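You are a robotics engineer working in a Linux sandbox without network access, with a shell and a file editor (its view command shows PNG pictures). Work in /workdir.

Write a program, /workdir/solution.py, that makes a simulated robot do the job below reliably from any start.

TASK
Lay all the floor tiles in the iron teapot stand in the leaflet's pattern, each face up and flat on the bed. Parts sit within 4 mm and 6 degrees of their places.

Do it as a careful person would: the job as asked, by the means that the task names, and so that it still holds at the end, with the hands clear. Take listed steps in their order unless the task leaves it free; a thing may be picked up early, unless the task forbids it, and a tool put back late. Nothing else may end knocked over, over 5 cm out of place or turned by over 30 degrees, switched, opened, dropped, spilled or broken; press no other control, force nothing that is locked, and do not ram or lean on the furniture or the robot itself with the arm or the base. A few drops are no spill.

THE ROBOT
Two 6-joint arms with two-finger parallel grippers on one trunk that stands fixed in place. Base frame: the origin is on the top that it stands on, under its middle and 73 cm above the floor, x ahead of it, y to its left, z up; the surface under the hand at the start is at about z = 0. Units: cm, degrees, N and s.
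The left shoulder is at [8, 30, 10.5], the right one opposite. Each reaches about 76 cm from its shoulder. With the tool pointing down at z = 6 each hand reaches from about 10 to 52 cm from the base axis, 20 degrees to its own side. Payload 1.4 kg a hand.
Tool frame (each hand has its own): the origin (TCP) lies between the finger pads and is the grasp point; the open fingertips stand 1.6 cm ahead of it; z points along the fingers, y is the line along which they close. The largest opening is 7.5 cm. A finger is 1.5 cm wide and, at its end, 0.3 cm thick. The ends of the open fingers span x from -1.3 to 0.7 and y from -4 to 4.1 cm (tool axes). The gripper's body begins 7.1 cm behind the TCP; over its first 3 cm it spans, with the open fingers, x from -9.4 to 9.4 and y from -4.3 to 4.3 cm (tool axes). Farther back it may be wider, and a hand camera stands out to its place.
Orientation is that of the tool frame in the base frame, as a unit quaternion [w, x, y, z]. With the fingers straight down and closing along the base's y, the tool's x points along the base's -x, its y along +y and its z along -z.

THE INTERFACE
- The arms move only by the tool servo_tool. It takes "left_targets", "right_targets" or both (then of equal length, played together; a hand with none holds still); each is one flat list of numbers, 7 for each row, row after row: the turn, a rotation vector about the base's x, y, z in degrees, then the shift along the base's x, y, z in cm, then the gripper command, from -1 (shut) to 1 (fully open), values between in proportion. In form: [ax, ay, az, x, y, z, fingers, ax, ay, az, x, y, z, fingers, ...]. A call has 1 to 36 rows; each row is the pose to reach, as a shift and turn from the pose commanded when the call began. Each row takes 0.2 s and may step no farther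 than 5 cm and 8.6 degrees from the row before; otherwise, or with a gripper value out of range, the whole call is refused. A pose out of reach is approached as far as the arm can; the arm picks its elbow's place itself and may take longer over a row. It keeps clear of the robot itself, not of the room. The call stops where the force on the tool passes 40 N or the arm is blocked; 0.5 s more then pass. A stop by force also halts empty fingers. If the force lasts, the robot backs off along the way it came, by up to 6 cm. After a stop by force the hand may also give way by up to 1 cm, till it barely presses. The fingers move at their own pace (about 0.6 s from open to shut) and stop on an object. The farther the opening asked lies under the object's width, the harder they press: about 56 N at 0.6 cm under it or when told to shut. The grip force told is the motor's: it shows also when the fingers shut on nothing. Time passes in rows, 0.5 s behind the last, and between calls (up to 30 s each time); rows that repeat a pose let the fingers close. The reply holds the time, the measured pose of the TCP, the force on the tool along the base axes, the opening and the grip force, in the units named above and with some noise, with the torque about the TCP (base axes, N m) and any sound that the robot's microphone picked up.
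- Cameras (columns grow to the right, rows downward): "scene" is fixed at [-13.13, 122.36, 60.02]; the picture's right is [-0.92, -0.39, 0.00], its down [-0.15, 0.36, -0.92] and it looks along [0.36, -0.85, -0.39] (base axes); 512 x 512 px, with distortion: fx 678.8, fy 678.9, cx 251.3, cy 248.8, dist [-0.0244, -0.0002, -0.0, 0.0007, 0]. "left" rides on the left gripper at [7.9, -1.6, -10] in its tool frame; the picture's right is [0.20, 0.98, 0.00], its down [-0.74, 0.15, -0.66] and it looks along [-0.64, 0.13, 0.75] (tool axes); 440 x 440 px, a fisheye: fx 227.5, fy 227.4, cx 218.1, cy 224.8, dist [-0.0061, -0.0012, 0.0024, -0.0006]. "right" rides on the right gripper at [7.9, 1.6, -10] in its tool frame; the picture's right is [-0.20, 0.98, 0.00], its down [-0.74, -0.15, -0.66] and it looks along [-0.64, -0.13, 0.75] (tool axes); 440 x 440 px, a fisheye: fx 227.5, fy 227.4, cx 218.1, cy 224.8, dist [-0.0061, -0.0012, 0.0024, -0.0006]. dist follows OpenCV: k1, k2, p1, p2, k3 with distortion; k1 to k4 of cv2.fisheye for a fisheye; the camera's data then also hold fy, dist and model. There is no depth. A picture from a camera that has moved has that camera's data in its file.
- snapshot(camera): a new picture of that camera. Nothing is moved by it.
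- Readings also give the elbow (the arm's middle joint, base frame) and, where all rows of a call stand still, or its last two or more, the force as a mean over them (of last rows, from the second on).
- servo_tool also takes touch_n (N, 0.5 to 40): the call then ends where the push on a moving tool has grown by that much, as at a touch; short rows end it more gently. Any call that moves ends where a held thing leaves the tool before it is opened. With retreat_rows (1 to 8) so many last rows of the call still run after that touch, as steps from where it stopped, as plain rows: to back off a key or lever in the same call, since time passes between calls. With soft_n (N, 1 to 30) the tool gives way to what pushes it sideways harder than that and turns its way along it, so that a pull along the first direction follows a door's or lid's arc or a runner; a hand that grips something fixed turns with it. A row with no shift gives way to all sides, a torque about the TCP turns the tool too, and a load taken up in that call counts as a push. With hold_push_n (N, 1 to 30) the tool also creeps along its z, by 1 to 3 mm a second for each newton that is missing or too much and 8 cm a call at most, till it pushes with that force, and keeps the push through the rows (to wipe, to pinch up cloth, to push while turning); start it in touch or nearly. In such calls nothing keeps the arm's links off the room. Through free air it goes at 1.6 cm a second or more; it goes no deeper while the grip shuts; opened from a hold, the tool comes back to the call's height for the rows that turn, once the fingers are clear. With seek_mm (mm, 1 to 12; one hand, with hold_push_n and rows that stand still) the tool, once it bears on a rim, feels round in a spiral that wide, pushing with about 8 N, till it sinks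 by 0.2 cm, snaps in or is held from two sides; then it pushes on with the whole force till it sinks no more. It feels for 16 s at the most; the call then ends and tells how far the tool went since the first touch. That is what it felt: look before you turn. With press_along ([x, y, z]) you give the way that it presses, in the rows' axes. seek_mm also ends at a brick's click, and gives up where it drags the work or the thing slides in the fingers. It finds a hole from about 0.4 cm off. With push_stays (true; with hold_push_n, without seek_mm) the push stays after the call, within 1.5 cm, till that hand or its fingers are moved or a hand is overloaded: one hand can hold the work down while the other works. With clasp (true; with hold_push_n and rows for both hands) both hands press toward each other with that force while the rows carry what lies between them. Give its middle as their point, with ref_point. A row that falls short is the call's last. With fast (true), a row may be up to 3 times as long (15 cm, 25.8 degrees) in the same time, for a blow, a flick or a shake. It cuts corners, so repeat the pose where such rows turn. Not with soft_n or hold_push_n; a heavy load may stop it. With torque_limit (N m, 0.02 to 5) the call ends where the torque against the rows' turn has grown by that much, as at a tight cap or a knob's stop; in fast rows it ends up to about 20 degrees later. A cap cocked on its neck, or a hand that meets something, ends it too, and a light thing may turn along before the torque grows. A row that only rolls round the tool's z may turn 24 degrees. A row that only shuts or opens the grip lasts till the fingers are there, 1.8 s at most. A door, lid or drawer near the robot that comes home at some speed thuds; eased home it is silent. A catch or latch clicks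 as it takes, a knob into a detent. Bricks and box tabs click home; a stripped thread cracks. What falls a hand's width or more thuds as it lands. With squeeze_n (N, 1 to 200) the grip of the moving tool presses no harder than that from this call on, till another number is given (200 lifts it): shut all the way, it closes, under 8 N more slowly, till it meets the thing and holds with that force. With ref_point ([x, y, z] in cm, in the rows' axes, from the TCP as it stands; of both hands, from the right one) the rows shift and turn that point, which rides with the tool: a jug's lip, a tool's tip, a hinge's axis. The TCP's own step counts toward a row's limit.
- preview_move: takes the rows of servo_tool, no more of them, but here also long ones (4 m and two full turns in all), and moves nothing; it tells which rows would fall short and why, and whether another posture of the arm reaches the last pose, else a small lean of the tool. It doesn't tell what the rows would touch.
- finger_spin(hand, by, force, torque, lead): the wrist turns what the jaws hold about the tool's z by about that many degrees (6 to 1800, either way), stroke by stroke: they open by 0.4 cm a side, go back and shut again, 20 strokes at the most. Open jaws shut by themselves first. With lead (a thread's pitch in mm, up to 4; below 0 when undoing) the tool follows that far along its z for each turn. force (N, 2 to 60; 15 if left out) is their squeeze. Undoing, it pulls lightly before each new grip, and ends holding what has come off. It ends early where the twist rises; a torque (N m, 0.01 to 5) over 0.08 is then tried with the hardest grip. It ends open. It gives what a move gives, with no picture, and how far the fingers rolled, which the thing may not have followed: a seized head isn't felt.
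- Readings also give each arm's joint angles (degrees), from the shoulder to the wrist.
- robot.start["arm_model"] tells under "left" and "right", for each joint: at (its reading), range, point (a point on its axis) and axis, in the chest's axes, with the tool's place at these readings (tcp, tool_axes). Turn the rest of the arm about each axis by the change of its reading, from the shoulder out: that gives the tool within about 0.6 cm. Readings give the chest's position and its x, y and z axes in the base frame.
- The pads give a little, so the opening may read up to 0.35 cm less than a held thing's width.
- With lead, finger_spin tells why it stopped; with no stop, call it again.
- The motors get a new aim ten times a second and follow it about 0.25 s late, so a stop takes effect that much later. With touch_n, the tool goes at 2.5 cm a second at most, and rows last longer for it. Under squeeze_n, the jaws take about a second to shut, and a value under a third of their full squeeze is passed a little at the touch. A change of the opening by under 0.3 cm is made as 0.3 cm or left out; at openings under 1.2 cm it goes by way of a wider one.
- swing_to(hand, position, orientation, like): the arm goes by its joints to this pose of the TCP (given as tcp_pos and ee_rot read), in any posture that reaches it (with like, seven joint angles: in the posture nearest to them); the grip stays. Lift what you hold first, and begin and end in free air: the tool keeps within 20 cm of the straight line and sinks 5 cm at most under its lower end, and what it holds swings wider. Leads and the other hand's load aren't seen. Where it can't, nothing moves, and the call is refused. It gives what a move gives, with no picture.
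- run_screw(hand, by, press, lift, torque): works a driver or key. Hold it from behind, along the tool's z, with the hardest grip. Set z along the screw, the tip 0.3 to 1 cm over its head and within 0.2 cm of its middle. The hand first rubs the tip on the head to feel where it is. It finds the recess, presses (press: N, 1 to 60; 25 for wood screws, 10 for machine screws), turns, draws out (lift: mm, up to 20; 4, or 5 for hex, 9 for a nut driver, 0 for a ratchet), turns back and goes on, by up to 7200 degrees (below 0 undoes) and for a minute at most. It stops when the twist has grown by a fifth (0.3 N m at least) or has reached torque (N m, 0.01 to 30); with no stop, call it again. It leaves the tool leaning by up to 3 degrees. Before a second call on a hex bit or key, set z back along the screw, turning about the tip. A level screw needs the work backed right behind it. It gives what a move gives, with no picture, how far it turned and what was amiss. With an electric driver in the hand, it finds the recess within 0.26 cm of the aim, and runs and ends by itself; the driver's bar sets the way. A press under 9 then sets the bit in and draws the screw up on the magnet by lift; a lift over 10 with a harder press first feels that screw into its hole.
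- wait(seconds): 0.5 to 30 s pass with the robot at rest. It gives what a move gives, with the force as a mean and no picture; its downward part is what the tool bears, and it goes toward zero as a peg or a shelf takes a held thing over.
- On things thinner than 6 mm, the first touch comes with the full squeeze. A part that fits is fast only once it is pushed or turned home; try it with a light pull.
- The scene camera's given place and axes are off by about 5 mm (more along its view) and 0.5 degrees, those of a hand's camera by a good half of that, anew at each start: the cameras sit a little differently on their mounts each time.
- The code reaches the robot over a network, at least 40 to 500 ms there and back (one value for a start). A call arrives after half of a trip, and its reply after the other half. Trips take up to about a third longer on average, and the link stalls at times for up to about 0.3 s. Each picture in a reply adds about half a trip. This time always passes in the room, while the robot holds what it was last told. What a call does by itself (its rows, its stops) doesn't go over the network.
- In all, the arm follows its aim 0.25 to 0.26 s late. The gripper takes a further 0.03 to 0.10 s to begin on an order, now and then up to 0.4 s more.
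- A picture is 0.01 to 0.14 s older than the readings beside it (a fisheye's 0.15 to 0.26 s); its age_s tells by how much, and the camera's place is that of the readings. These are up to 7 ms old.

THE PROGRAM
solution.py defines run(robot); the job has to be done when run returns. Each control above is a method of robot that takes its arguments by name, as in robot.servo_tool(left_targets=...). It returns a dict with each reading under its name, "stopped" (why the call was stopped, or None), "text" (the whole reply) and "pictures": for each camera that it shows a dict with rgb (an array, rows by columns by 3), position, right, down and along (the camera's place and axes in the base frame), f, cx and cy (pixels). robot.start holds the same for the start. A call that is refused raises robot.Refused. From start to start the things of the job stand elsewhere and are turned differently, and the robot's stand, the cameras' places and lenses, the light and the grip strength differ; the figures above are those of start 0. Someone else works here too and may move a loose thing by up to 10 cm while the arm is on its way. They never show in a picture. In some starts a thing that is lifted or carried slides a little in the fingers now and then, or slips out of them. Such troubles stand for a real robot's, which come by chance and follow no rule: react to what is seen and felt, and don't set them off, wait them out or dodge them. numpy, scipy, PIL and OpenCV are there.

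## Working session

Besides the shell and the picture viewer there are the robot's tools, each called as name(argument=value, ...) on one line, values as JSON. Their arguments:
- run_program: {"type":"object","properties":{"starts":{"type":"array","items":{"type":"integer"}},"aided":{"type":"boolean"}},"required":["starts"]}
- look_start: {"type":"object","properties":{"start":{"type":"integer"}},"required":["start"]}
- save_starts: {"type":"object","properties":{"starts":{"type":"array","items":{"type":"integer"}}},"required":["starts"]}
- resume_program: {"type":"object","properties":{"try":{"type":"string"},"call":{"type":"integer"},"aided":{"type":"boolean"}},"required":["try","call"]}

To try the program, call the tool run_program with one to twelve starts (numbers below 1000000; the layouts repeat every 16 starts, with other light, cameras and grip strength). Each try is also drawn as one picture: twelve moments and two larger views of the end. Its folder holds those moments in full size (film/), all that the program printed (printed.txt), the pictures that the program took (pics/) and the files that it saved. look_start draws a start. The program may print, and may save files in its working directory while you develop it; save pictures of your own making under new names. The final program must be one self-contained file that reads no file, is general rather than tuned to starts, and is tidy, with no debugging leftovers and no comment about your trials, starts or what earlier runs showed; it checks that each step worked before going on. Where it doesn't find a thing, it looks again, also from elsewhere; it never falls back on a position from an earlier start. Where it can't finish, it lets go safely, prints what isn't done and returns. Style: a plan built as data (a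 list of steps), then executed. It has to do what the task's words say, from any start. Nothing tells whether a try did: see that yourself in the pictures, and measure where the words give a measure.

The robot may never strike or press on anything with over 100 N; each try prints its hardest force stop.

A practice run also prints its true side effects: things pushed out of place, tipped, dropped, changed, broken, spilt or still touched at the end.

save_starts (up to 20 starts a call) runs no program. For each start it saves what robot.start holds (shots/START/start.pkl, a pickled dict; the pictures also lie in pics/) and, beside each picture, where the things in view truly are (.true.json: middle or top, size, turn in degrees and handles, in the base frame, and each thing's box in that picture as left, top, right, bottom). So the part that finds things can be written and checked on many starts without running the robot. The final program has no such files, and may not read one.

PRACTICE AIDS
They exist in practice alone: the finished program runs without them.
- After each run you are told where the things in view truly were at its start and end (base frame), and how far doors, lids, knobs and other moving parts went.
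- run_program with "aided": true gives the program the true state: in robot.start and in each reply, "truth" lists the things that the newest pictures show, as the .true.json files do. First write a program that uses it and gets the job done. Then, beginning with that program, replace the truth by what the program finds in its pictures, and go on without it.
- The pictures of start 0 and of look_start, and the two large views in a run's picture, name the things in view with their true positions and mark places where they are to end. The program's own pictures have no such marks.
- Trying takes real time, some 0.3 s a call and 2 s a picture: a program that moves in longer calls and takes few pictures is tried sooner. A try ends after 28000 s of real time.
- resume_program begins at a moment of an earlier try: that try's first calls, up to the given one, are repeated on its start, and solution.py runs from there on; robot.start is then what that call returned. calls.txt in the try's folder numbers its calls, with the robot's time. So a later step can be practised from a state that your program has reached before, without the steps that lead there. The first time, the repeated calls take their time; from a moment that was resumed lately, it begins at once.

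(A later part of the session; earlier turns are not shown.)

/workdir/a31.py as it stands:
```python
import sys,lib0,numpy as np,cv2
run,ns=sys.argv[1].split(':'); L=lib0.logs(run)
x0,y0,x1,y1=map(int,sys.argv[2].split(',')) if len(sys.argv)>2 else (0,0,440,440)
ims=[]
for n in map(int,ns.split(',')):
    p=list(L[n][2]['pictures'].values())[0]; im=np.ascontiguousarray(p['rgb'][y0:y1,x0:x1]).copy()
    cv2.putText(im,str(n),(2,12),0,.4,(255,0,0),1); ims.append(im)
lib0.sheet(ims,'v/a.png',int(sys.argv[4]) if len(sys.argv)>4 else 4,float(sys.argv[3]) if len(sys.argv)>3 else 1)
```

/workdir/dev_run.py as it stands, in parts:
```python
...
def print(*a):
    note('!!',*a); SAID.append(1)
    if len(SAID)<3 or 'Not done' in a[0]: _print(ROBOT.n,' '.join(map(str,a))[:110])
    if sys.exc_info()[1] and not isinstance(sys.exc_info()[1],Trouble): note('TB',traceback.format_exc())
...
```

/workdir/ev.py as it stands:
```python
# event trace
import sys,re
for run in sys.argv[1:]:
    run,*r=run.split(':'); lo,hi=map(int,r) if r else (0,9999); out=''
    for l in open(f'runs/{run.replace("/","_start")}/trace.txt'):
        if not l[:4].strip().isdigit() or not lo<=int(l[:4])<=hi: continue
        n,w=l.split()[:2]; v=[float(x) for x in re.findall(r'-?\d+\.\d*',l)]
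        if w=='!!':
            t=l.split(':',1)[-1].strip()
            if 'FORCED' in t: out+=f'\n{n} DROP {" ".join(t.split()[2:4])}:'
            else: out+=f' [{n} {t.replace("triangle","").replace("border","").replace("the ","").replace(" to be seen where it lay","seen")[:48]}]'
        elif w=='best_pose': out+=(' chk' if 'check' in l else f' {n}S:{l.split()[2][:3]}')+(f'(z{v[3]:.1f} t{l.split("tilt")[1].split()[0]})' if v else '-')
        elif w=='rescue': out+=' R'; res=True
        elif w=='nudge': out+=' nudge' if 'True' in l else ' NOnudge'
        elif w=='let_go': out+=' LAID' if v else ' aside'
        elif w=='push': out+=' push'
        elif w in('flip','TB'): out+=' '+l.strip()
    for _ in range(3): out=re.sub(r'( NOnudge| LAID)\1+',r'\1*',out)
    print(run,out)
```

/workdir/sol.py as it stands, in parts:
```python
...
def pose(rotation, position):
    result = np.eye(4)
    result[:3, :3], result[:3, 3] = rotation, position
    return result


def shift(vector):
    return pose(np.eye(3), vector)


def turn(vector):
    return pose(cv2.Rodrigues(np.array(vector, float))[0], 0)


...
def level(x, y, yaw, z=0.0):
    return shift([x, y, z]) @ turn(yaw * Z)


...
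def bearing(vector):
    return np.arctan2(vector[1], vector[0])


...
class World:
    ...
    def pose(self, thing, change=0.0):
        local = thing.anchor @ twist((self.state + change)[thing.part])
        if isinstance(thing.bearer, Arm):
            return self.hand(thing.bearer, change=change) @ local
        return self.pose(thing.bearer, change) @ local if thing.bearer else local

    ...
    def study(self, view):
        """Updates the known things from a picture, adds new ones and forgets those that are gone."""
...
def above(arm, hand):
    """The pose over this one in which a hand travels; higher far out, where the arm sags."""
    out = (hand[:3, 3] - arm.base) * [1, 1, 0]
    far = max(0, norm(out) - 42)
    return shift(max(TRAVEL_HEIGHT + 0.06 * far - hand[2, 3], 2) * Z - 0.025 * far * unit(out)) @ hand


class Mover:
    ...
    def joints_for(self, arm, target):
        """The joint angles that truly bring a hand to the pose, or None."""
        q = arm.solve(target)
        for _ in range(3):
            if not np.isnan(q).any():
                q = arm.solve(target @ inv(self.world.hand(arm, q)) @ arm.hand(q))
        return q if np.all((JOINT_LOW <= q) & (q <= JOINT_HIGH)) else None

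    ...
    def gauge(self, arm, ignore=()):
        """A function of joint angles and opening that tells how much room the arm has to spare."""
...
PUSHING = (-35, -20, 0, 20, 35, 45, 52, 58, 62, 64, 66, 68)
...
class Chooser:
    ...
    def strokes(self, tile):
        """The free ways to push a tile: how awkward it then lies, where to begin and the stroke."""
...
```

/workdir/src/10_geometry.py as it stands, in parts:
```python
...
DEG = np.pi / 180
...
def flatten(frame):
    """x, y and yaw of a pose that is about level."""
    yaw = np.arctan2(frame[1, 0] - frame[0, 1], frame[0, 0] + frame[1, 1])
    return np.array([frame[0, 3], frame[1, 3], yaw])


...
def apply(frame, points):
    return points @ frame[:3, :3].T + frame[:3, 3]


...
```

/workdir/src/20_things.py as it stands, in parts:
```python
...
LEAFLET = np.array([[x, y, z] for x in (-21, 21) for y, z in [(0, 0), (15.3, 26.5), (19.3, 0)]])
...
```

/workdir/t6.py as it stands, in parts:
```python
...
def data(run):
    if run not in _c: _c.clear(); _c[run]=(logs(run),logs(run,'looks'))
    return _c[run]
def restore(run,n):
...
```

run_program(starts=[128,129,130,131,132,133,136,140,143,145,146,152])

```text
start 128: the program ran to its end; ended at 2015 s after 897 calls; force stops 0; side effects: none; picture: runs/031_start128/film.png
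truly, at the start (base frame, cm): iron teapot stand middle [32.5, 5.0, 1.1], turned -90.0 degrees; long border tile middle [47.0, 3.3, 0.6], turned -95.0 degrees; long border tile middle [22.8, 4.3, 0.6], turned 91.0 degrees; short border tile middle [42.1, 31.9, 0.6], turned 90.0 degrees; small triangle tile middle [34.4, 34.1, 0.6], turned -115.0 degrees; small triangle tile middle [37.7, 45.8, 0.6], turned -105.0 degrees; small triangle tile middle [46.8, -23.1, 0.6], turned -51.0 degrees; small triangle tile middle [30.0, -33.7, 0.6], turned 24.0 degrees; large triangle tile middle [48.4, 37.7, 0.6], turned 133.0 degrees; large triangle tile middle [20.6, 42.1, 0.6], turned 152.0 degrees; large triangle tile middle [45.4, -14.9, 0.6], turned 143.0 degrees; large triangle tile middle [33.2, -23.1, 0.6], turned 99.0 degrees; flower tile middle [13.1, 8.7, 0.6], turned -108.0 degrees; flower tile middle [14.0, -6.2, 0.6], turned -127.0 degrees; flower tile middle [46.4, 49.3, 0.6], turned -11.0 degrees; tile leaflet middle [62.0, 6.7, 13.3], turned -91.0 degrees
truly, at the end (base frame, cm): iron teapot stand middle [32.5, 5.0, 1.1], turned -90.0 degrees; long border tile middle [37.3, 5.1, 2.0], turned 90.0 degrees; long border tile middle [27.7, 5.0, 2.0], turned 90.0 degrees; short border tile middle [32.4, 16.9, 2.0], turned 0.0 degrees; short border tile middle [32.5, -7.0, 2.0], turned -180.0 degrees; small triangle tile middle [29.7, 14.9, 2.0], turned 46.0 degrees; small triangle tile middle [35.1, 14.9, 2.0], turned -44.0 degrees; small triangle tile middle [35.3, -5.0, 2.0], turned -136.0 degrees; small triangle tile middle [29.7, -5.1, 2.0], turned 135.0 degrees; large triangle tile middle [34.5, 1.2, 2.0], turned 90.0 degrees; large triangle tile middle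 [34.5, 8.6, 2.0], turned 90.0 degrees; large triangle tile middle [30.5, 1.4, 2.0], turned -90.0 degrees; large triangle tile middle [30.6, 8.6, 2.0], turned -90.0 degrees; flower tile middle [32.6, 12.2, 2.0], turned 135.0 degrees; flower tile middle [32.6, -2.4, 2.0], turned -45.0 degrees; flower tile middle [32.5, 5.0, 2.0], turned 135.0 degrees
505 lay the red flower at (7.2, 0): the left hand can't come down to a red flower
661 lay the large triangle at (3.6, 1.82): a large triangle doesn't lie as it was last seen
real 3123 cpu 420

start 129: the program ran to its end; ended at 2573 s after 1140 calls; force stops 0; side effects: none; picture: runs/031_start129/film.png
truly, at the start (base frame, cm): iron teapot stand middle [40.9, 14.4, 1.1], turned -136.0 degrees; long border tile middle [48.9, 8.6, 0.6], turned -137.0 degrees; long border tile middle [27.3, 36.8, 0.6], turned -121.0 degrees; short border tile middle [65.1, 36.1, 0.6], turned -56.0 degrees; short border tile middle [21.9, -3.5, 0.6], turned -79.0 degrees; small triangle tile middle [72.3, 30.3, 0.6], turned -126.0 degrees; small triangle tile middle [33.2, 25.6, 0.6], turned -105.0 degrees; small triangle tile middle [17.5, -13.8, 0.6], turned 56.0 degrees; small triangle tile middle [26.8, 17.6, 0.6], turned 92.0 degrees; large triangle tile middle [78.7, 28.0, 0.6], turned 67.0 degrees; large triangle tile middle [50.2, 46.0, 0.6], turned 17.0 degrees; large triangle tile middle [11.7, -10.1, 0.6], turned -126.0 degrees; large triangle tile middle [8.4, 4.6, 0.6], turned 46.0 degrees; flower tile middle [38.6, 54.4, 0.6], turned -155.0 degrees; flower tile middle [22.7, -18.4, 0.6], turned 152.0 degrees; flower tile middle [59.5, 58.0, 0.6], turned -26.0 degrees
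truly, at the end (base frame, cm): iron teapot stand middle [40.9, 14.4, 1.1], turned -136.0 degrees; long border tile middle [44.2, 11.0, 2.0], turned 44.0 degrees; long border tile middle [37.4, 17.8, 2.0], turned -136.0 degrees; short border tile middle [49.4, 22.8, 2.0], turned -46.0 degrees; short border tile middle [32.3, 6.0, 2.0], turned -45.0 degrees; small triangle tile middle [35.7, 5.5, 2.0], turned 179.0 degrees; small triangle tile middle [46.1, 23.3, 2.0], turned -2.0 degrees; small triangle tile middle [31.9, 9.4, 2.0], turned 91.0 degrees; small triangle tile middle [50.0, 19.5, 2.0], turned -91.0 degrees; large triangle tile middle [42.2, 18.2, 2.0], turned -135.0 degrees; large triangle tile middle [37.0, 13.1, 2.0], turned -135.0 degrees; large triangle tile middle [44.9, 15.6, 2.0], turned 45.0 degrees; large triangle tile middle [39.6, 10.4, 2.0], turned 44.0 degrees; flower tile middle [46.0, 19.5, 2.0], turned 89.0 degrees; flower tile middle [35.8, 9.3, 2.0], turned 180.0 degrees; flower tile middle [40.8, 14.5, 2.0], turned 179.0 degrees
real 3591 cpu 476

start 130: the program ran to its end; ended at 3455 s after 1307 calls; force stops 0; side effects: none; picture: runs/031_start130/film.png
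truly, at the start (base frame, cm): iron teapot stand middle [42.0, 17.2, 1.1], turned -134.0 degrees; long border tile middle [55.2, 15.5, 0.6], turned -135.0 degrees; long border tile middle [32.0, 22.4, 0.6], turned 44.0 degrees; short border tile middle [44.2, 40.3, 0.6], turned -42.0 degrees; short border tile middle [28.7, -21.6, 0.6], turned -156.0 degrees; small triangle tile middle [59.3, 37.5, 0.6], turned 122.0 degrees; small triangle tile middle [79.0, 23.8, 0.6], turned 122.0 degrees; small triangle tile middle [18.0, -21.3, 0.6], turned 29.0 degrees; small triangle tile middle [17.2, 1.6, 0.6], turned -150.0 degrees; large triangle tile middle [49.4, 60.0, 0.6], turned 17.0 degrees; large triangle tile middle [34.0, 47.0, 0.6], turned 15.0 degrees; large triangle tile middle [18.3, 25.6, 0.6], turned 147.0 degrees; large triangle tile middle [0.1, 15.1, 0.6], turned 72.0 degrees; flower tile middle [77.4, 42.2, 0.6], turned 115.0 degrees; flower tile middle [22.6, -5.1, 0.6], turned -62.0 degrees; flower tile middle [70.2, 35.7, 0.6], turned 119.0 degrees
truly, at the end (base frame, cm): iron teapot stand middle [42.0, 17.2, 1.1], turned -134.0 degrees; long border tile middle [45.5, 14.0, 2.0], turned 46.0 degrees; long border tile middle [38.5, 20.5, 2.0], turned 46.0 degrees; short border tile middle [50.2, 26.0, 2.0], turned -44.0 degrees; short border tile middle [33.7, 8.6, 2.0], turned -44.0 degrees; small triangle tile middle [51.0, 22.5, 2.0], turned -89.0 degrees; small triangle tile middle [33.3, 11.9, 2.0], turned 91.0 degrees; small triangle tile middle [37.1, 8.2, 2.0], turned -179.0 degrees; small triangle tile middle [46.8, 26.4, 2.0], turned 3.0 degrees; large triangle tile middle [43.2, 21.3, 2.0], turned -133.0 degrees; large triangle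 tile middle [45.7, 18.7, 2.0], turned 46.0 degrees; large triangle tile middle [38.0, 16.0, 2.0], turned -134.0 degrees; large triangle tile middle [40.7, 13.4, 2.0], turned 46.0 degrees; flower tile middle [46.9, 22.5, 2.0], turned -179.0 degrees; flower tile middle [37.0, 12.0, 2.0], turned -178.0 degrees; flower tile middle [42.0, 17.2, 2.0], turned 1.0 degrees
295 fetch the far tiles: a small triangle isn't to be seen where it lay
721 lay the small triangle at (-9.885, 2.685): the fingers missed a small triangle
real 4225 cpu 549

start 131: the program ran to its end; ended at 3162 s after 1194 calls; force stops 0; side effects: none; picture: runs/031_start131/film.png
truly, at the start (base frame, cm): iron teapot stand middle [40.0, -14.8, 1.1], turned -39.0 degrees; long border tile middle [53.2, -10.4, 0.6], turned -45.0 degrees; long border tile middle [34.6, -39.3, 0.6], turned -163.0 degrees; short border tile middle [16.0, -18.0, 0.6], turned 153.0 degrees; short border tile middle [59.7, -42.5, 0.6], turned -153.0 degrees; small triangle tile middle [8.0, 5.4, 0.6], turned 70.0 degrees; small triangle tile middle [15.2, 2.6, 0.6], turned -27.0 degrees; small triangle tile middle [67.3, -35.1, 0.6], turned 128.0 degrees; small triangle tile middle [68.8, -46.5, 0.6], turned -110.0 degrees; large triangle tile middle [29.5, 6.5, 0.6], turned -132.0 degrees; large triangle tile middle [30.5, -26.0, 0.6], turned -88.0 degrees; large triangle tile middle [75.8, -22.0, 0.6], turned -39.0 degrees; large triangle tile middle [64.0, -28.0, 0.6], turned 12.0 degrees; flower tile middle [36.6, 17.2, 0.6], turned -44.0 degrees; flower tile middle [42.9, -49.6, 0.6], turned -128.0 degrees; flower tile middle [15.5, 15.7, 0.6], turned 22.0 degrees
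truly, at the end (base frame, cm): iron teapot stand middle [40.0, -14.8, 1.1], turned -39.0 degrees; long border tile middle [43.0, -11.1, 2.0], turned 141.0 degrees; long border tile middle [36.9, -18.5, 2.0], turned 141.0 degrees; short border tile middle [49.1, -22.3, 2.0], turned -128.0 degrees; short border tile middle [30.6, -7.3, 2.0], turned -129.0 degrees; small triangle tile middle [49.4, -18.9, 2.0], turned -83.0 degrees; small triangle tile middle [30.5, -10.8, 2.0], turned 96.0 degrees; small triangle tile middle [45.9, -23.3, 2.0], turned -174.0 degrees; small triangle tile middle [34.0, -6.3, 2.0], turned 6.0 degrees; large triangle tile middle [38.4, -11.0, 2.0], turned 141.0 degrees; large triangle tile middle [35.9, -14.1, 2.0], turned -39.0 degrees; large triangle tile middle [41.6, -18.6, 2.0], turned -39.0 degrees; large triangle tile middle [44.0, -15.6, 2.0], turned 140.0 degrees; flower tile middle [45.6, -19.4, 2.0], turned 96.0 degrees; flower tile middle [34.3, -10.3, 2.0], turned -175.0 degrees; flower tile middle [39.9, -14.8, 2.0], turned 6.0 degrees
460 lay the long border at (0, -4.7): the right arm stopped: it fell short
787 lay the small triangle at (-9.885, -2.685): the right arm stopped: it fell short
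real 3917 cpu 476

start 132: the program ran to its end; ended at 2097 s after 915 calls; force stops 0; side effects: none; picture: runs/031_start132/film.png
truly, at the start (base frame, cm): iron teapot stand middle [39.9, -21.1, 1.1], turned -45.0 degrees; long border tile middle [49.0, -15.6, 0.6], turned 139.0 degrees; long border tile middle [35.7, -49.0, 0.6], turned -29.0 degrees; short border tile middle [24.2, 10.5, 0.6], turned -170.0 degrees; short border tile middle [57.6, -41.3, 0.6], turned 100.0 degrees; small triangle tile middle [20.3, -27.3, 0.6], turned -173.0 degrees; small triangle tile middle [21.8, -0.5, 0.6], turned -156.0 degrees; small triangle tile middle [46.4, -46.8, 0.6], turned -70.0 degrees; small triangle tile middle [32.5, -31.0, 0.6], turned 88.0 degrees; large triangle tile middle [13.2, -22.9, 0.6], turned -153.0 degrees; large triangle tile middle [7.1, -10.4, 0.6], turned 20.0 degrees; large triangle tile middle [73.7, -32.4, 0.6], turned -28.0 degrees; large triangle tile middle [51.8, -51.9, 0.6], turned 12.0 degrees; flower tile middle [36.0, 8.8, 0.6], turned 115.0 degrees; flower tile middle [38.0, -37.5, 0.6], turned -14.0 degrees; flower tile middle [9.0, 3.2, 0.6], turned 147.0 degrees
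truly, at the end (base frame, cm): iron teapot stand middle [39.9, -21.1, 1.1], turned -45.0 degrees; long border tile middle [43.3, -17.8, 2.0], turned 135.0 degrees; long border tile middle [36.5, -24.5, 2.0], turned -45.0 degrees; short border tile middle [48.3, -29.6, 2.0], turned -135.0 degrees; short border tile middle [31.5, -12.5, 2.0], turned 45.0 degrees; small triangle tile middle [48.9, -26.2, 2.0], turned -90.0 degrees; small triangle tile middle [44.9, -30.2, 2.0], turned 180.0 degrees; small triangle tile middle [34.8, -11.9, 2.0], turned 0.0 degrees; small triangle tile middle [30.9, -16.1, 2.0], turned 90.0 degrees; large triangle tile middle [43.7, -22.3, 2.0], turned 134.0 degrees; large triangle tile middle [35.9, -20.0, 2.0], turned -45.0 degrees; large triangle tile middle [41.1, -25.1, 2.0], turned -45.0 degrees; large triangle tile middle [38.7, -17.2, 2.0], turned 134.0 degrees; flower tile middle [44.9, -26.2, 2.0], turned 0.0 degrees; flower tile middle [34.7, -16.0, 2.0], turned -90.0 degrees; flower tile middle [39.9, -21.1, 2.0], turned 90.0 degrees
real 3101 cpu 385

start 133: the program ran to its end; ended at 2168 s after 889 calls; force stops 0; side effects: none; picture: runs/031_start133/film.png
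truly, at the start (base frame, cm): iron teapot stand middle [28.9, -34.5, 1.1], turned -88.0 degrees; long border tile middle [42.6, -39.0, 0.6], turned -70.0 degrees; long border tile middle [18.2, -25.3, 0.6], turned -92.0 degrees; short border tile middle [10.9, -4.2, 0.6], turned 69.0 degrees; short border tile middle [45.5, -72.2, 0.6], turned 91.0 degrees; small triangle tile middle [9.2, -15.5, 0.6], turned -132.0 degrees; small triangle tile middle [23.0, -1.6, 0.6], turned 97.0 degrees; small triangle tile middle [23.1, -57.6, 0.6], turned 104.0 degrees; small triangle tile middle [55.5, -65.3, 0.6], turned 104.0 degrees; large triangle tile middle [35.9, -10.9, 0.6], turned 129.0 degrees; large triangle tile middle [43.8, 0.1, 0.6], turned 7.0 degrees; large triangle tile middle [44.7, -54.3, 0.6], turned 14.0 degrees; large triangle tile middle [22.1, -69.8, 0.6], turned -107.0 degrees; flower tile middle [50.1, -6.8, 0.6], turned 92.0 degrees; flower tile middle [10.2, -45.8, 0.6], turned -79.0 degrees; flower tile middle [30.5, 3.4, 0.6], turned -60.0 degrees
truly, at the end (base frame, cm): iron teapot stand middle [28.9, -34.5, 1.1], turned -88.0 degrees; long border tile middle [24.1, -34.7, 2.0], turned 92.0 degrees; long border tile middle [33.7, -34.3, 2.0], turned -88.0 degrees; short border tile middle [28.4, -22.5, 2.0], turned 2.0 degrees; short border tile middle [29.3, -46.4, 2.0], turned -178.0 degrees; small triangle tile middle [31.3, -24.4, 2.0], turned -43.0 degrees; small triangle tile middle [25.6, -24.6, 2.0], turned 47.0 degrees; small triangle tile middle [26.5, -44.5, 2.0], turned 137.0 degrees; small triangle tile middle [32.1, -44.3, 2.0], turned -133.0 degrees; large triangle tile middle [26.9, -30.8, 2.0], turned -88.0 degrees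; large triangle tile middle [31.0, -38.0, 2.0], turned 92.0 degrees; large triangle tile middle [27.3, -38.2, 2.0], turned -88.0 degrees; large triangle tile middle [30.7, -30.7, 2.0], turned 92.0 degrees; flower tile middle [29.2, -41.7, 2.0], turned 47.0 degrees; flower tile middle [28.4, -27.1, 2.0], turned -132.0 degrees; flower tile middle [28.8, -34.5, 2.0], turned -133.0 degrees
265 lay the short border at (11.9, 0): a short border isn't to be seen where it lay
614 lay the red flower at (-7.2, 0): the right arm stopped: stopped in row 7 (right hand): the held thing left the
real 3114 cpu 360

start 136: the program ran to its end; ended at 1838 s after 870 calls; force stops 0; side effects: none; picture: runs/031_start136/film.png
truly, at the start (base frame, cm): iron teapot stand middle [32.5, -35.0, 1.1], turned -90.0 degrees; long border tile middle [44.2, -38.4, 0.6], turned -86.0 degrees; long border tile middle [6.6, -44.7, 0.6], turned 4.0 degrees; short border tile middle [34.3, -12.8, 0.6], turned -34.0 degrees; short border tile middle [36.6, -73.7, 0.6], turned 149.0 degrees; small triangle tile middle [20.7, -15.2, 0.6], turned -113.0 degrees; small triangle tile middle [35.8, 0.6, 0.6], turned 51.0 degrees; small triangle tile middle [43.4, -56.3, 0.6], turned -153.0 degrees; small triangle tile middle [19.9, -51.4, 0.6], turned -172.0 degrees; large triangle tile middle [51.5, -2.3, 0.6], turned -98.0 degrees; large triangle tile middle [26.7, -2.1, 0.6], turned 156.0 degrees; large triangle tile middle [23.3, -63.0, 0.6], turned 49.0 degrees; large triangle tile middle [8.8, -68.9, 0.6], turned -138.0 degrees; flower tile middle [18.8, -28.0, 0.6], turned -64.0 degrees; flower tile middle [18.3, -37.3, 0.6], turned -146.0 degrees; flower tile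 middle [22.8, 9.8, 0.6], turned -90.0 degrees
truly, at the end (base frame, cm): iron teapot stand middle [32.5, -35.0, 1.1], turned -90.0 degrees; long border tile middle [27.7, -35.1, 2.0], turned -90.0 degrees; long border tile middle [37.3, -35.0, 2.0], turned 90.0 degrees; short border tile middle [32.5, -47.0, 2.0], turned 0.0 degrees; short border tile middle [32.5, -23.0, 2.0], turned -180.0 degrees; small triangle tile middle [29.7, -45.0, 2.0], turned 135.0 degrees; small triangle tile middle [35.3, -45.0, 2.0], turned -135.0 degrees; small triangle tile middle [35.3, -25.0, 2.0], turned -45.0 degrees; small triangle tile middle [29.7, -25.1, 2.0], turned 46.0 degrees; large triangle tile middle [30.7, -31.3, 2.0], turned -90.0 degrees; large triangle tile middle [34.3, -31.4, 2.0], turned 90.0 degrees; large triangle tile middle [30.5, -38.7, 2.0], turned -90.0 degrees; large triangle tile middle [34.4, -38.8, 2.0], turned 90.0 degrees; flower tile middle [32.4, -42.3, 2.0], turned -135.0 degrees; flower tile middle [32.5, -27.8, 2.0], turned 135.0 degrees; flower tile middle [32.4, -35.1, 2.0], turned -136.0 degrees
173 lay the long border at (0, -4.7): the right hand can't come down to a long border
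208 lay the long border at (0, -4.7): a long border isn't to be seen where it lay
real 3039 cpu 434

start 140: the program ran to its end; ended at 2558 s after 1109 calls; force stops 0; side effects: none; picture: runs/031_start140/film.png
truly, at the start (base frame, cm): iron teapot stand middle [33.4, -6.0, 1.1], turned -91.0 degrees; long border tile middle [44.3, -4.6, 0.6], turned -92.0 degrees; long border tile middle [21.5, -12.9, 0.6], turned -87.0 degrees; short border tile middle [31.9, 18.8, 0.6], turned -1.0 degrees; short border tile middle [40.5, -31.2, 0.6], turned -114.0 degrees; small triangle tile middle [14.9, 3.3, 0.6], turned 104.0 degrees; small triangle tile middle [23.0, 37.5, 0.6], turned 3.0 degrees; small triangle tile middle [16.0, -16.8, 0.6], turned -100.0 degrees; small triangle tile middle [8.4, -0.6, 0.6], turned 46.0 degrees; large triangle tile middle [51.5, 26.5, 0.6], turned 137.0 degrees; large triangle tile middle [0.0, 20.6, 0.6], turned 116.0 degrees; large triangle tile middle [36.1, -47.3, 0.6], turned -168.0 degrees; large triangle tile middle [32.2, -36.0, 0.6], turned 92.0 degrees; flower tile middle [51.7, 13.5, 0.6], turned 146.0 degrees; flower tile middle [20.9, -30.8, 0.6], turned 111.0 degrees; flower tile middle [36.3, 35.1, 0.6], turned 49.0 degrees
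truly, at the end (base frame, cm): iron teapot stand middle [33.4, -6.0, 1.1], turned -91.0 degrees; long border tile middle [38.2, -6.1, 2.0], turned -91.0 degrees; long border tile middle [28.6, -5.9, 2.0], turned -91.0 degrees; short border tile middle [33.6, 6.0, 2.0], turned -1.0 degrees; short border tile middle [33.3, -18.0, 2.0], turned 180.0 degrees; small triangle tile middle [36.0, -16.0, 2.0], turned -138.0 degrees; small triangle tile middle [30.7, 3.9, 2.0], turned 44.0 degrees; small triangle tile middle [36.3, 4.0, 2.0], turned -46.0 degrees; small triangle tile middle [30.6, -16.0, 2.0], turned 135.0 degrees; large triangle tile middle [35.4, -2.3, 2.0], turned 90.0 degrees; large triangle tile middle [35.3, -9.7, 2.0], turned 89.0 degrees; large triangle tile middle [31.4, -9.6, 2.0], turned -91.0 degrees; large triangle tile middle [31.5, -2.3, 2.0], turned -91.0 degrees; flower tile middle [33.3, -13.4, 2.0], turned -136.0 degrees; flower tile middle [33.5, 1.3, 2.0], turned -46.0 degrees; flower tile middle [33.5, -6.0, 2.0], turned -136.0 degrees
861 lay the large triangle at (-3.6, -1.82): the left arm has no free way
891 lay the large triangle at (-3.6, -1.82): the right arm has no free way
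real 3637 cpu 609

start 143: the program ran to its end; ended at 2059 s after 866 calls; force stops 0; side effects: none; picture: runs/031_start143/film.png
truly, at the start (base frame, cm): iron teapot stand middle [32.5, 5.0, 1.1], turned -90.0 degrees; long border tile middle [44.8, 10.3, 0.6], turned -82.0 degrees; long border tile middle [11.0, 0.7, 0.6], turned -112.0 degrees; short border tile middle [37.0, 32.3, 0.6], turned 105.0 degrees; short border tile middle [28.0, -15.2, 0.6], turned -11.0 degrees; small triangle tile middle [12.7, 16.5, 0.6], turned 76.0 degrees; small triangle tile middle [25.2, 26.2, 0.6], turned -126.0 degrees; small triangle tile middle [20.8, -4.4, 0.6], turned -132.0 degrees; small triangle tile middle [21.5, 11.7, 0.6], turned -20.0 degrees; large triangle tile middle [55.0, 25.4, 0.6], turned -147.0 degrees; large triangle tile middle [13.0, 45.9, 0.6], turned -92.0 degrees; large triangle tile middle [40.7, -25.5, 0.6], turned -37.0 degrees; large triangle tile middle [13.7, -18.3, 0.6], turned 34.0 degrees; flower tile middle [43.8, 47.7, 0.6], turned -8.0 degrees; flower tile middle [25.3, -22.9, 0.6], turned -138.0 degrees; flower tile middle [55.1, 35.6, 0.6], turned 125.0 degrees
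truly, at the end (base frame, cm): iron teapot stand middle [32.5, 5.0, 1.1], turned -90.0 degrees; long border tile middle [37.3, 5.0, 2.0], turned -90.0 degrees; long border tile middle [27.7, 5.0, 2.0], turned -90.0 degrees; short border tile middle [32.5, 17.0, 2.0], turned 0.0 degrees; short border tile middle [32.5, -6.9, 2.0], turned 0.0 degrees; small triangle tile middle [35.2, -5.0, 2.0], turned -135.0 degrees; small triangle tile middle [29.7, 15.1, 2.0], turned 45.0 degrees; small triangle tile middle [29.7, -4.9, 2.0], turned 135.0 degrees; small triangle tile middle [35.3, 14.9, 2.0], turned -46.0 degrees; large triangle tile middle [30.6, 1.4, 2.0], turned -90.0 degrees; large triangle tile middle [34.5, 8.6, 2.0], turned 90.0 degrees; large triangle tile middle [34.4, 1.3, 2.0], turned 90.0 degrees; large triangle tile middle [30.5, 8.6, 2.0], turned -89.0 degrees; flower tile middle [32.4, 12.3, 2.0], turned 135.0 degrees; flower tile middle [32.5, -2.3, 2.0], turned -46.0 degrees; flower tile middle [32.5, 5.1, 2.0], turned -135.0 degrees
161 lay the long border at (0, -4.7): it doesn't go in
427 lay the small triangle at (-9.885, -2.685): the left hand can't come down to a small triangle
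real 3063 cpu 372

start 145: the simulator could not run this start; take another

start 146: the program ran to its end; ended at 1121 s after 488 calls; force stops 0; side effects: none; picture: runs/031_start146/film.png
truly, at the start (base frame, cm): iron teapot stand middle [42.0, 17.2, 1.1], turned -134.0 degrees; long border tile middle [55.2, 15.5, 0.6], turned -135.0 degrees; long border tile middle [32.0, 22.4, 0.6], turned 44.0 degrees; short border tile middle [44.2, 40.3, 0.6], turned -42.0 degrees; short border tile middle [28.7, -21.6, 0.6], turned -156.0 degrees; small triangle tile middle [59.3, 37.5, 0.6], turned 122.0 degrees; small triangle tile middle [79.0, 23.8, 0.6], turned 122.0 degrees; small triangle tile middle [18.0, -21.3, 0.6], turned 29.0 degrees; small triangle tile middle [17.2, 1.6, 0.6], turned -150.0 degrees; large triangle tile middle [49.4, 60.0, 0.6], turned 17.0 degrees; large triangle tile middle [34.0, 47.0, 0.6], turned 15.0 degrees; large triangle tile middle [18.3, 25.6, 0.6], turned 147.0 degrees; large triangle tile middle [0.1, 15.1, 0.6], turned 72.0 degrees; flower tile middle [77.4, 42.2, 0.6], turned 115.0 degrees; flower tile middle [22.6, -5.1, 0.6], turned -62.0 degrees; flower tile middle [70.2, 35.7, 0.6], turned 119.0 degrees
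truly, at the end (base frame, cm): iron teapot stand middle [42.0, 17.2, 1.1], turned -134.0 degrees; long border tile middle [55.2, 15.5, 0.6], turned -135.0 degrees; long border tile middle [32.0, 22.4, 0.6], turned 44.0 degrees; short border tile middle [44.2, 40.3, 0.6], turned -42.0 degrees; short border tile middle [28.7, -21.6, 0.6], turned -156.0 degrees; small triangle tile middle [40.7, 35.5, 0.6], turned 93.0 degrees; small triangle tile middle [83.8, 27.1, 0.6], turned 88.0 degrees; small triangle tile middle [18.0, -21.3, 0.6], turned 29.0 degrees; small triangle tile middle [17.2, 1.6, 0.6], turned -150.0 degrees; large triangle tile middle [35.3, 40.2, 0.6], turned 17.0 degrees; large triangle tile middle [34.0, 47.0, 0.6], turned 15.0 degrees; large triangle tile middle [18.3, 25.6, 0.6], turned 147.0 degrees; large triangle tile middle [0.1, 15.1, 0.6], turned 72.0 degrees; flower tile middle [28.0, 40.4, 0.6], turned 53.0 degrees; flower tile middle [22.6, -5.1, 0.6], turned -62.0 degrees; flower tile middle [33.2, 32.6, 0.6], turned 174.0 degrees
296 fetch the far tiles: a pose is out of the left arm's reach
342 fetch the far tiles: no hand can get at a small triangle
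486 Not done: fetch the far tiles; lay the long border at (0, 4.7); lay the long border at (0, -4.7); lay the shor
real 2149 cpu 384

start 152: the program ran to its end; ended at 2179 s after 903 calls; force stops 0; side effects: none; picture: runs/031_start152/film.png
truly, at the start (base frame, cm): iron teapot stand middle [32.5, -35.0, 1.1], turned -90.0 degrees; long border tile middle [44.2, -38.4, 0.6], turned -86.0 degrees; long border tile middle [6.6, -44.7, 0.6], turned 4.0 degrees; short border tile middle [34.3, -12.8, 0.6], turned -34.0 degrees; short border tile middle [36.6, -73.7, 0.6], turned 149.0 degrees; small triangle tile middle [35.8, 0.6, 0.6], turned 51.0 degrees; small triangle tile middle [43.4, -56.3, 0.6], turned -153.0 degrees; small triangle tile middle [19.9, -51.4, 0.6], turned -172.0 degrees; large triangle tile middle [51.5, -2.3, 0.6], turned -98.0 degrees; large triangle tile middle [26.7, -2.1, 0.6], turned 156.0 degrees; large triangle tile middle [23.3, -63.0, 0.6], turned 49.0 degrees; large triangle tile middle [8.8, -68.9, 0.6], turned -138.0 degrees; flower tile middle [18.8, -28.0, 0.6], turned -64.0 degrees; flower tile middle [18.3, -37.3, 0.6], turned -146.0 degrees; flower tile middle [22.8, 9.8, 0.6], turned -90.0 degrees; tile leaflet middle [59.1, -30.1, 13.3], turned -87.0 degrees
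truly, at the end (base frame, cm): iron teapot stand middle [32.5, -35.0, 1.1], turned -90.0 degrees; long border tile middle [27.7, -35.0, 2.0], turned 90.0 degrees; long border tile middle [37.3, -35.0, 2.0], turned 90.0 degrees; short border tile middle [32.4, -47.0, 2.0], turned 0.0 degrees; short border tile middle [32.6, -23.0, 2.0], turned -180.0 degrees; small triangle tile middle [29.8, -44.8, 2.0], turned 134.0 degrees; small triangle tile middle [35.3, -45.0, 2.0], turned -135.0 degrees; small triangle tile middle [35.3, -25.0, 2.0], turned -45.0 degrees; small triangle tile middle [29.7, -25.0, 2.0], turned 46.0 degrees; large triangle tile middle [30.6, -31.3, 2.0], turned -90.0 degrees; large triangle tile middle [34.4, -31.3, 2.0], turned 90.0 degrees; large triangle tile middle [30.5, -38.7, 2.0], turned -90.0 degrees; large triangle tile middle [34.4, -38.7, 2.0], turned 91.0 degrees; flower tile middle [32.5, -42.3, 2.0], turned -135.0 degrees; flower tile middle [32.4, -27.8, 2.0], turned 135.0 degrees; flower tile middle [32.5, -35.0, 2.0], turned -136.0 degrees
178 lay the long border at (0, -4.7): the right hand can't come down to a long border
646 lay the large triangle at (3.6, -1.82): the right arm stopped: stopped in row 6 (right hand): the held thing l
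real 3291 cpu 439
```

```bash
cd /workdir && python3 ev.py 031/146 | cut -c1-200 | head -60; echo; python3 ev.py 031/130:0:480 | cut -c1-200 | head -60; grep learn runs/031_start146/trace.txt | cut -c1-100
```

```text
031/146  aside push aside aside push push aside push push push push push [296 a pose is out of left arm's reach] push push [342 no hand can get at a small ] [350 no hand can get at a small ] [358 no h

031/130  aside aside push aside push push aside push push push push [295 a small  isn'tseen] push push push push push LAID
  48   learn 15 leaflet True stand [40.93 16.8  45.7 ]20; large triangle [33.31 46.72 13.88]7; long 
```

```bash
cd /workdir && grep -E " push |!!|  confirm" runs/031_start146/trace.txt | head -24 | cut -c1-150; echo;  grep -E " push |!!|  confirm" runs/031_start130/trace.txt | head -30 | cut -c1-150; python3 - <<'E'
from t6 import *
run='031_start146'; K=data(run)[1]; print([n for n in K if 200<n<345]); print(flatten(K[max(K)]['leaflet'])/[1,1,DEG], apply(K[max(K)]['leaflet'],LEAFLET))
E
```

```text
  54   confirm blue flower [69.28 35.07 28.16]
  57   confirm large triangle [48.88 59.64 16.08]
  60   confirm blue flower [69.28 35.06 28.17]
  89 push blue flower [69.33 35.05 28.11] left tilt 45 [-5.  0.  0.]
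 162 push red flower [76.72 41.39 24.44] left tilt 64 [-4.62 -1.91  0.  ]
 178 push red flower [72.9  39.96 25.11] left tilt 52 [-5.  0.  0.]
 223 push small triangle [ 77.99  22.97 121.49] left tilt 58 [0. 5. 0.]
 241 push small triangle [ 79.49  26.28 102.19] left tilt 64 [0. 5. 0.]
 257 push small triangle [80.68 29.41 92.19] left tilt 62 [-0.  -2.5  0. ]
 275 push small triangle [80.9  29.38 82.28] left tilt 62 [-0.  -2.5  0. ]
 291 push small triangle [81.43 28.41 70.11] left tilt 62 [ 1.77 -1.77  0.  ]
 296 !! fetch the far tiles: a pose is out of the left arm's reach
 306 push small triangle [81.43 28.44 69.9 ] left tilt 64 [ 1.77 -1.77  0.  ]
 322 push small triangle [82.1  27.15 81.13] left tilt 66 [ 1.77 -1.77  0.  ]
 342   confirm small triangle [83.26 25.85 87.75]
 342 !! fetch the far tiles: no hand can get at a small triangle
 350   confirm small triangle [83.22 25.91 87.73]
 350 !! fetch the far tiles: no hand can get at a small triangle
 358   confirm small triangle [83.19 25.95 87.66]
 358 !! fetch the far tiles: no hand can get at a small triangle
 366   confirm small triangle [83.17 25.97 87.59]
 366 !! fetch the far tiles: no hand can get at a small triangle
 374   confirm small triangle [83.14 25.99 87.58]
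 374 !! fetch the far tiles: no hand can get at a small triangle

  71   confirm blue flower [69.46 35.12 28.46]
 127 push blue flower [69.43 35.1  28.15] left tilt 45 [-5.  0.  0.]
 175 push red flower [76.77 41.52 24.75] left tilt 64 [-4.62 -1.91  0.  ]
 191 push red flower [73.   39.87 24.38] left tilt 52 [-5.  0.  0.]
 234 push small triangle [ 78.16  23.02 121.41] left tilt 62 [0. 5. 0.]
 252 push small triangle [ 78.52  26.74 123.02] left tilt 64 [-1.91  4.62  0.  ]
 270 push small triangle [ 77.13  30.8  119.78] left tilt 58 [-4.62 -1.91  0.  ]
 288   confirm small triangle [ 73.46  29.03 121.64]
 290 push small triangle [ 73.46  29.03 121.64] left tilt 45 [-5.  0.  0.]
 295 !! fetch the far tiles: a small triangle isn't to be seen where it lay
 302   confirm small triangle [ 73.46  29.16 122.06]
 306 push small triangle [ 73.46  29.16 122.06] left tilt 52 [-5.  0.  0.]
 326   confirm small triangle [ 68.73  28.59 122.25]
 328 push small triangle [ 68.73  28.59 122.25] left tilt 35 [-5.  0.  0.]
 345 push small triangle [ 64.34  28.14 114.74] left tilt 35 [-5.  0.  0.]
 361 push small triangle [ 60.7   27.99 103.13] left tilt 20 [-5.  0.  0.]
 379 push small triangle [56.45 27.45 98.38] left tilt 20 [-1.91  4.62  0.  ]
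 721 !! lay the small triangle at (-9.885, 2.685): the fingers missed a small triangle
1014 !! lay the large triangle at (3.6, -1.82): the left arm stopped: stopped in row 6 (left hand): the held thing left the tool; the commanded pose i
1161 push large triangle [-0.95 15.11 71.75] left tilt 20 [ 3.54 -3.54  0.  ]
1181 push large triangle [ 1.54 12.06 68.37] left tilt 0 [ 4.62 -1.91  0.  ]
1201   confirm large triangle [ 4.85 10.09 77.13]
1305   confirm long border [37.52 20.27 45.64]
[205, 210, 221, 228, 239, 246, 255, 262, 273, 280, 289, 296, 302, 311, 320, 327, 338, 342]
[  54.9     4.93 -130.35] [[ 68.49  20.94   0.  ]
 [ 80.15  11.03  26.5 ]
 [ 83.2    8.44   0.  ]
 [ 41.3  -11.07  -0.  ]
 [ 52.96 -20.98  26.5 ]
 [ 56.01 -23.57  -0.  ]]
```

```bash
cd /workdir && cat > a39.py <<'E'
from t6 import *
import sol
def options(self,tile):
    rooms = {arm: self.mover.gauge(arm, [tile]) for arm in self.world.arms}; best={}
    for (cost, tip, stroke), manner in product(self.strokes(tile), product(list(rooms)[:1], PUSHING, (0, 85, -85))):
        arm, tilt, roll = manner
        for veer in (0, 18, -18, 35, -35):
            start = (level(*tip, bearing(tip - arm.base[:2]) + veer * DEG, 0.9) @ turn(-tilt * DEG * Y) @ turn(roll * DEG * Z))
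            q=self.mover.joints_for(arm,start)
            if q is None: continue
            way=[shift(p*stroke)@start for p in (0,.5,1)]+[above(arm,start)]
            rs=[rooms[arm](self.mover.joints_for(arm,h),0) for h in way]; tight=min(9,-min(0,*rs))
            c=cost+abs(tilt/45)**3+abs(roll)/500+abs(veer)/40+6*tight+max(0,33-q[2]/DEG)/4
            key=tuple(stroke[:2].round(1))
            if c<best.get(key,(1e9,))[0]: best[key]=(round(c,1),round(cost,1),tilt,roll,veer,np.round(rs,1),round(q[2]/DEG),round(norm(tip-arm.base[:2]),1))
    for k_,v in sorted(best.items(),key=lambda kv:kv[1][0])[:9]: print(np.array(k_),*v)
for n in (221,255):
    k,w,v=restore('031_start146',n); w.study(v); t=max(w.tiles,key=lambda t:w.pose(t)[0,3]); print(n,flatten(w.pose(t))); options(k.choose,t)
a=w.arms[0]
for tilt in (45,52,58,62,64,66,68,72,76):
    for roll in (0,85,-85):
        room=k.mover.gauge(a,w.things); rs=[r for r in np.arange(60,82,.2) if k.mover.joints_for(a,level(6+r,30,0,.9)@turn(-tilt*DEG*Y)@turn(roll*DEG*Z)) is not None]
        w.leaflet=None; print((tilt,roll,round(float(max(rs)),1),round(float(room(k.mover.joints_for(a,level(6+max(rs),30,0,.9)@turn(-tilt*DEG*Y)@turn(roll*DEG*Z)),0)),1)),end=' ')
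    print()
E
python3 a39.py; python3 a31.py 031_start146:228,239,246,255 60,20,380,300 1.2 4
```

```text
221 [77.99 22.97  2.12]
[0.  2.5] 51.9 48.7 58 -85 -35 [0.2 0.6 0.6 1.7] 34 72.9
[1.  2.3] 52.6 49.4 58 -85 -35 [0.5 0.6 0.6 2.1] 43 72.0
[1.8 1.8] 53.6 50.4 58 -85 -35 [0.3 0.6 0.6 1.6] 51 71.0
[2.3 1. ] 54.7 51.6 58 -85 -35 [0.5 0.6 0.6 1.9] 55 70.3
[-2.3 -1. ] 55.3 51.4 64 -85 -35 [0.1 0.1 0.  3.9] 33 74.3
[-1.   2.3] 55.4 48.4 62 -85 -35 [-0.5  0.4  0.5  1.2] 33 74.0
[2.5 0. ] 55.9 52.7 58 -85 -35 [0.5 0.6 0.6 2.6] 55 70.4
[-2.5  0. ] 55.9 50.2 66 -85 -35 [-0.2 -0.2 -0.2  3.4] 32 74.8
[-5.  0.] 56.4 48.2 64 -85 -35 [ 0.1  0.1 -0.4  3.5] 25 74.8
255 [80.68 29.41  1.61]
[-5.  0.] 50.4 41.7 68 -85 -18 [-0.6 -0.6 -0.6  2.6] 28 77.0
[-4.6  1.9] 50.5 42.0 68 -85 -18 [-0.6 -0.6 -0.6  2.3] 28 76.9
[-4.6 -1.9] 50.5 42.0 68 -85 -18 [-0.6 -0.6 -0.6  2.9] 29 76.9
[-3.5  3.5] 51.8 42.9 68 -85 -18 [-0.6 -0.6 -0.6  1.8] 27 77.0
[-2.3  1. ] 52.8 44.3 68 -85 -18 [-0.6 -0.6 -0.6  2.3] 28 76.9
[-2.3 -1. ] 52.8 44.3 68 -85 -18 [-0.6 -0.6 -0.6  2.9] 29 76.9
[-1.8 -1.8] 52.8 44.6 68 -85 -18 [-0.6 -0.6 -0.6  3.4] 30 76.9
[-2.5  0. ] 52.9 44.2 68 -85 -18 [-0.6 -0.6 -0.6  2.6] 28 77.0
[-3.5 -3.5] 53.0 44.8 68 -85 -18 [-0.6 -0.6 -0.6  3.4] 30 76.9
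(45, 0, 66.6, 0.4) (45, 85, 70.0, 0.6) (45, -85, 70.0, 0.6) 
(52, 0, 69.4, -1.0) (52, 85, 72.4, 0.6) (52, -85, 72.4, 0.6) 
(58, 0, 71.6, -2.4) (58, 85, 74.2, 0.6) (58, -85, 74.2, 0.6) 
(62, 0, 73.0, -3.3) (62, 85, 75.2, 0.5) (62, -85, 75.2, 0.5) 
(64, 0, 73.6, -3.8) (64, 85, 75.6, 0.1) (64, -85, 75.6, 0.1) 
(66, 0, 74.2, -4.3) (66, 85, 76.0, -0.2) (66, -85, 76.0, -0.2) 
(68, 0, 74.8, -4.7) (68, 85, 76.4, -0.6) (68, -85, 76.4, -0.6) 
(72, 0, 75.8, -5.7) (72, 85, 77.0, -1.3) (72, -85, 77.0, -1.3) 
(76, 0, 76.6, -6.6) (76, 85, 77.4, -2.0) (76, -85, 77.4, -2.0) 
```

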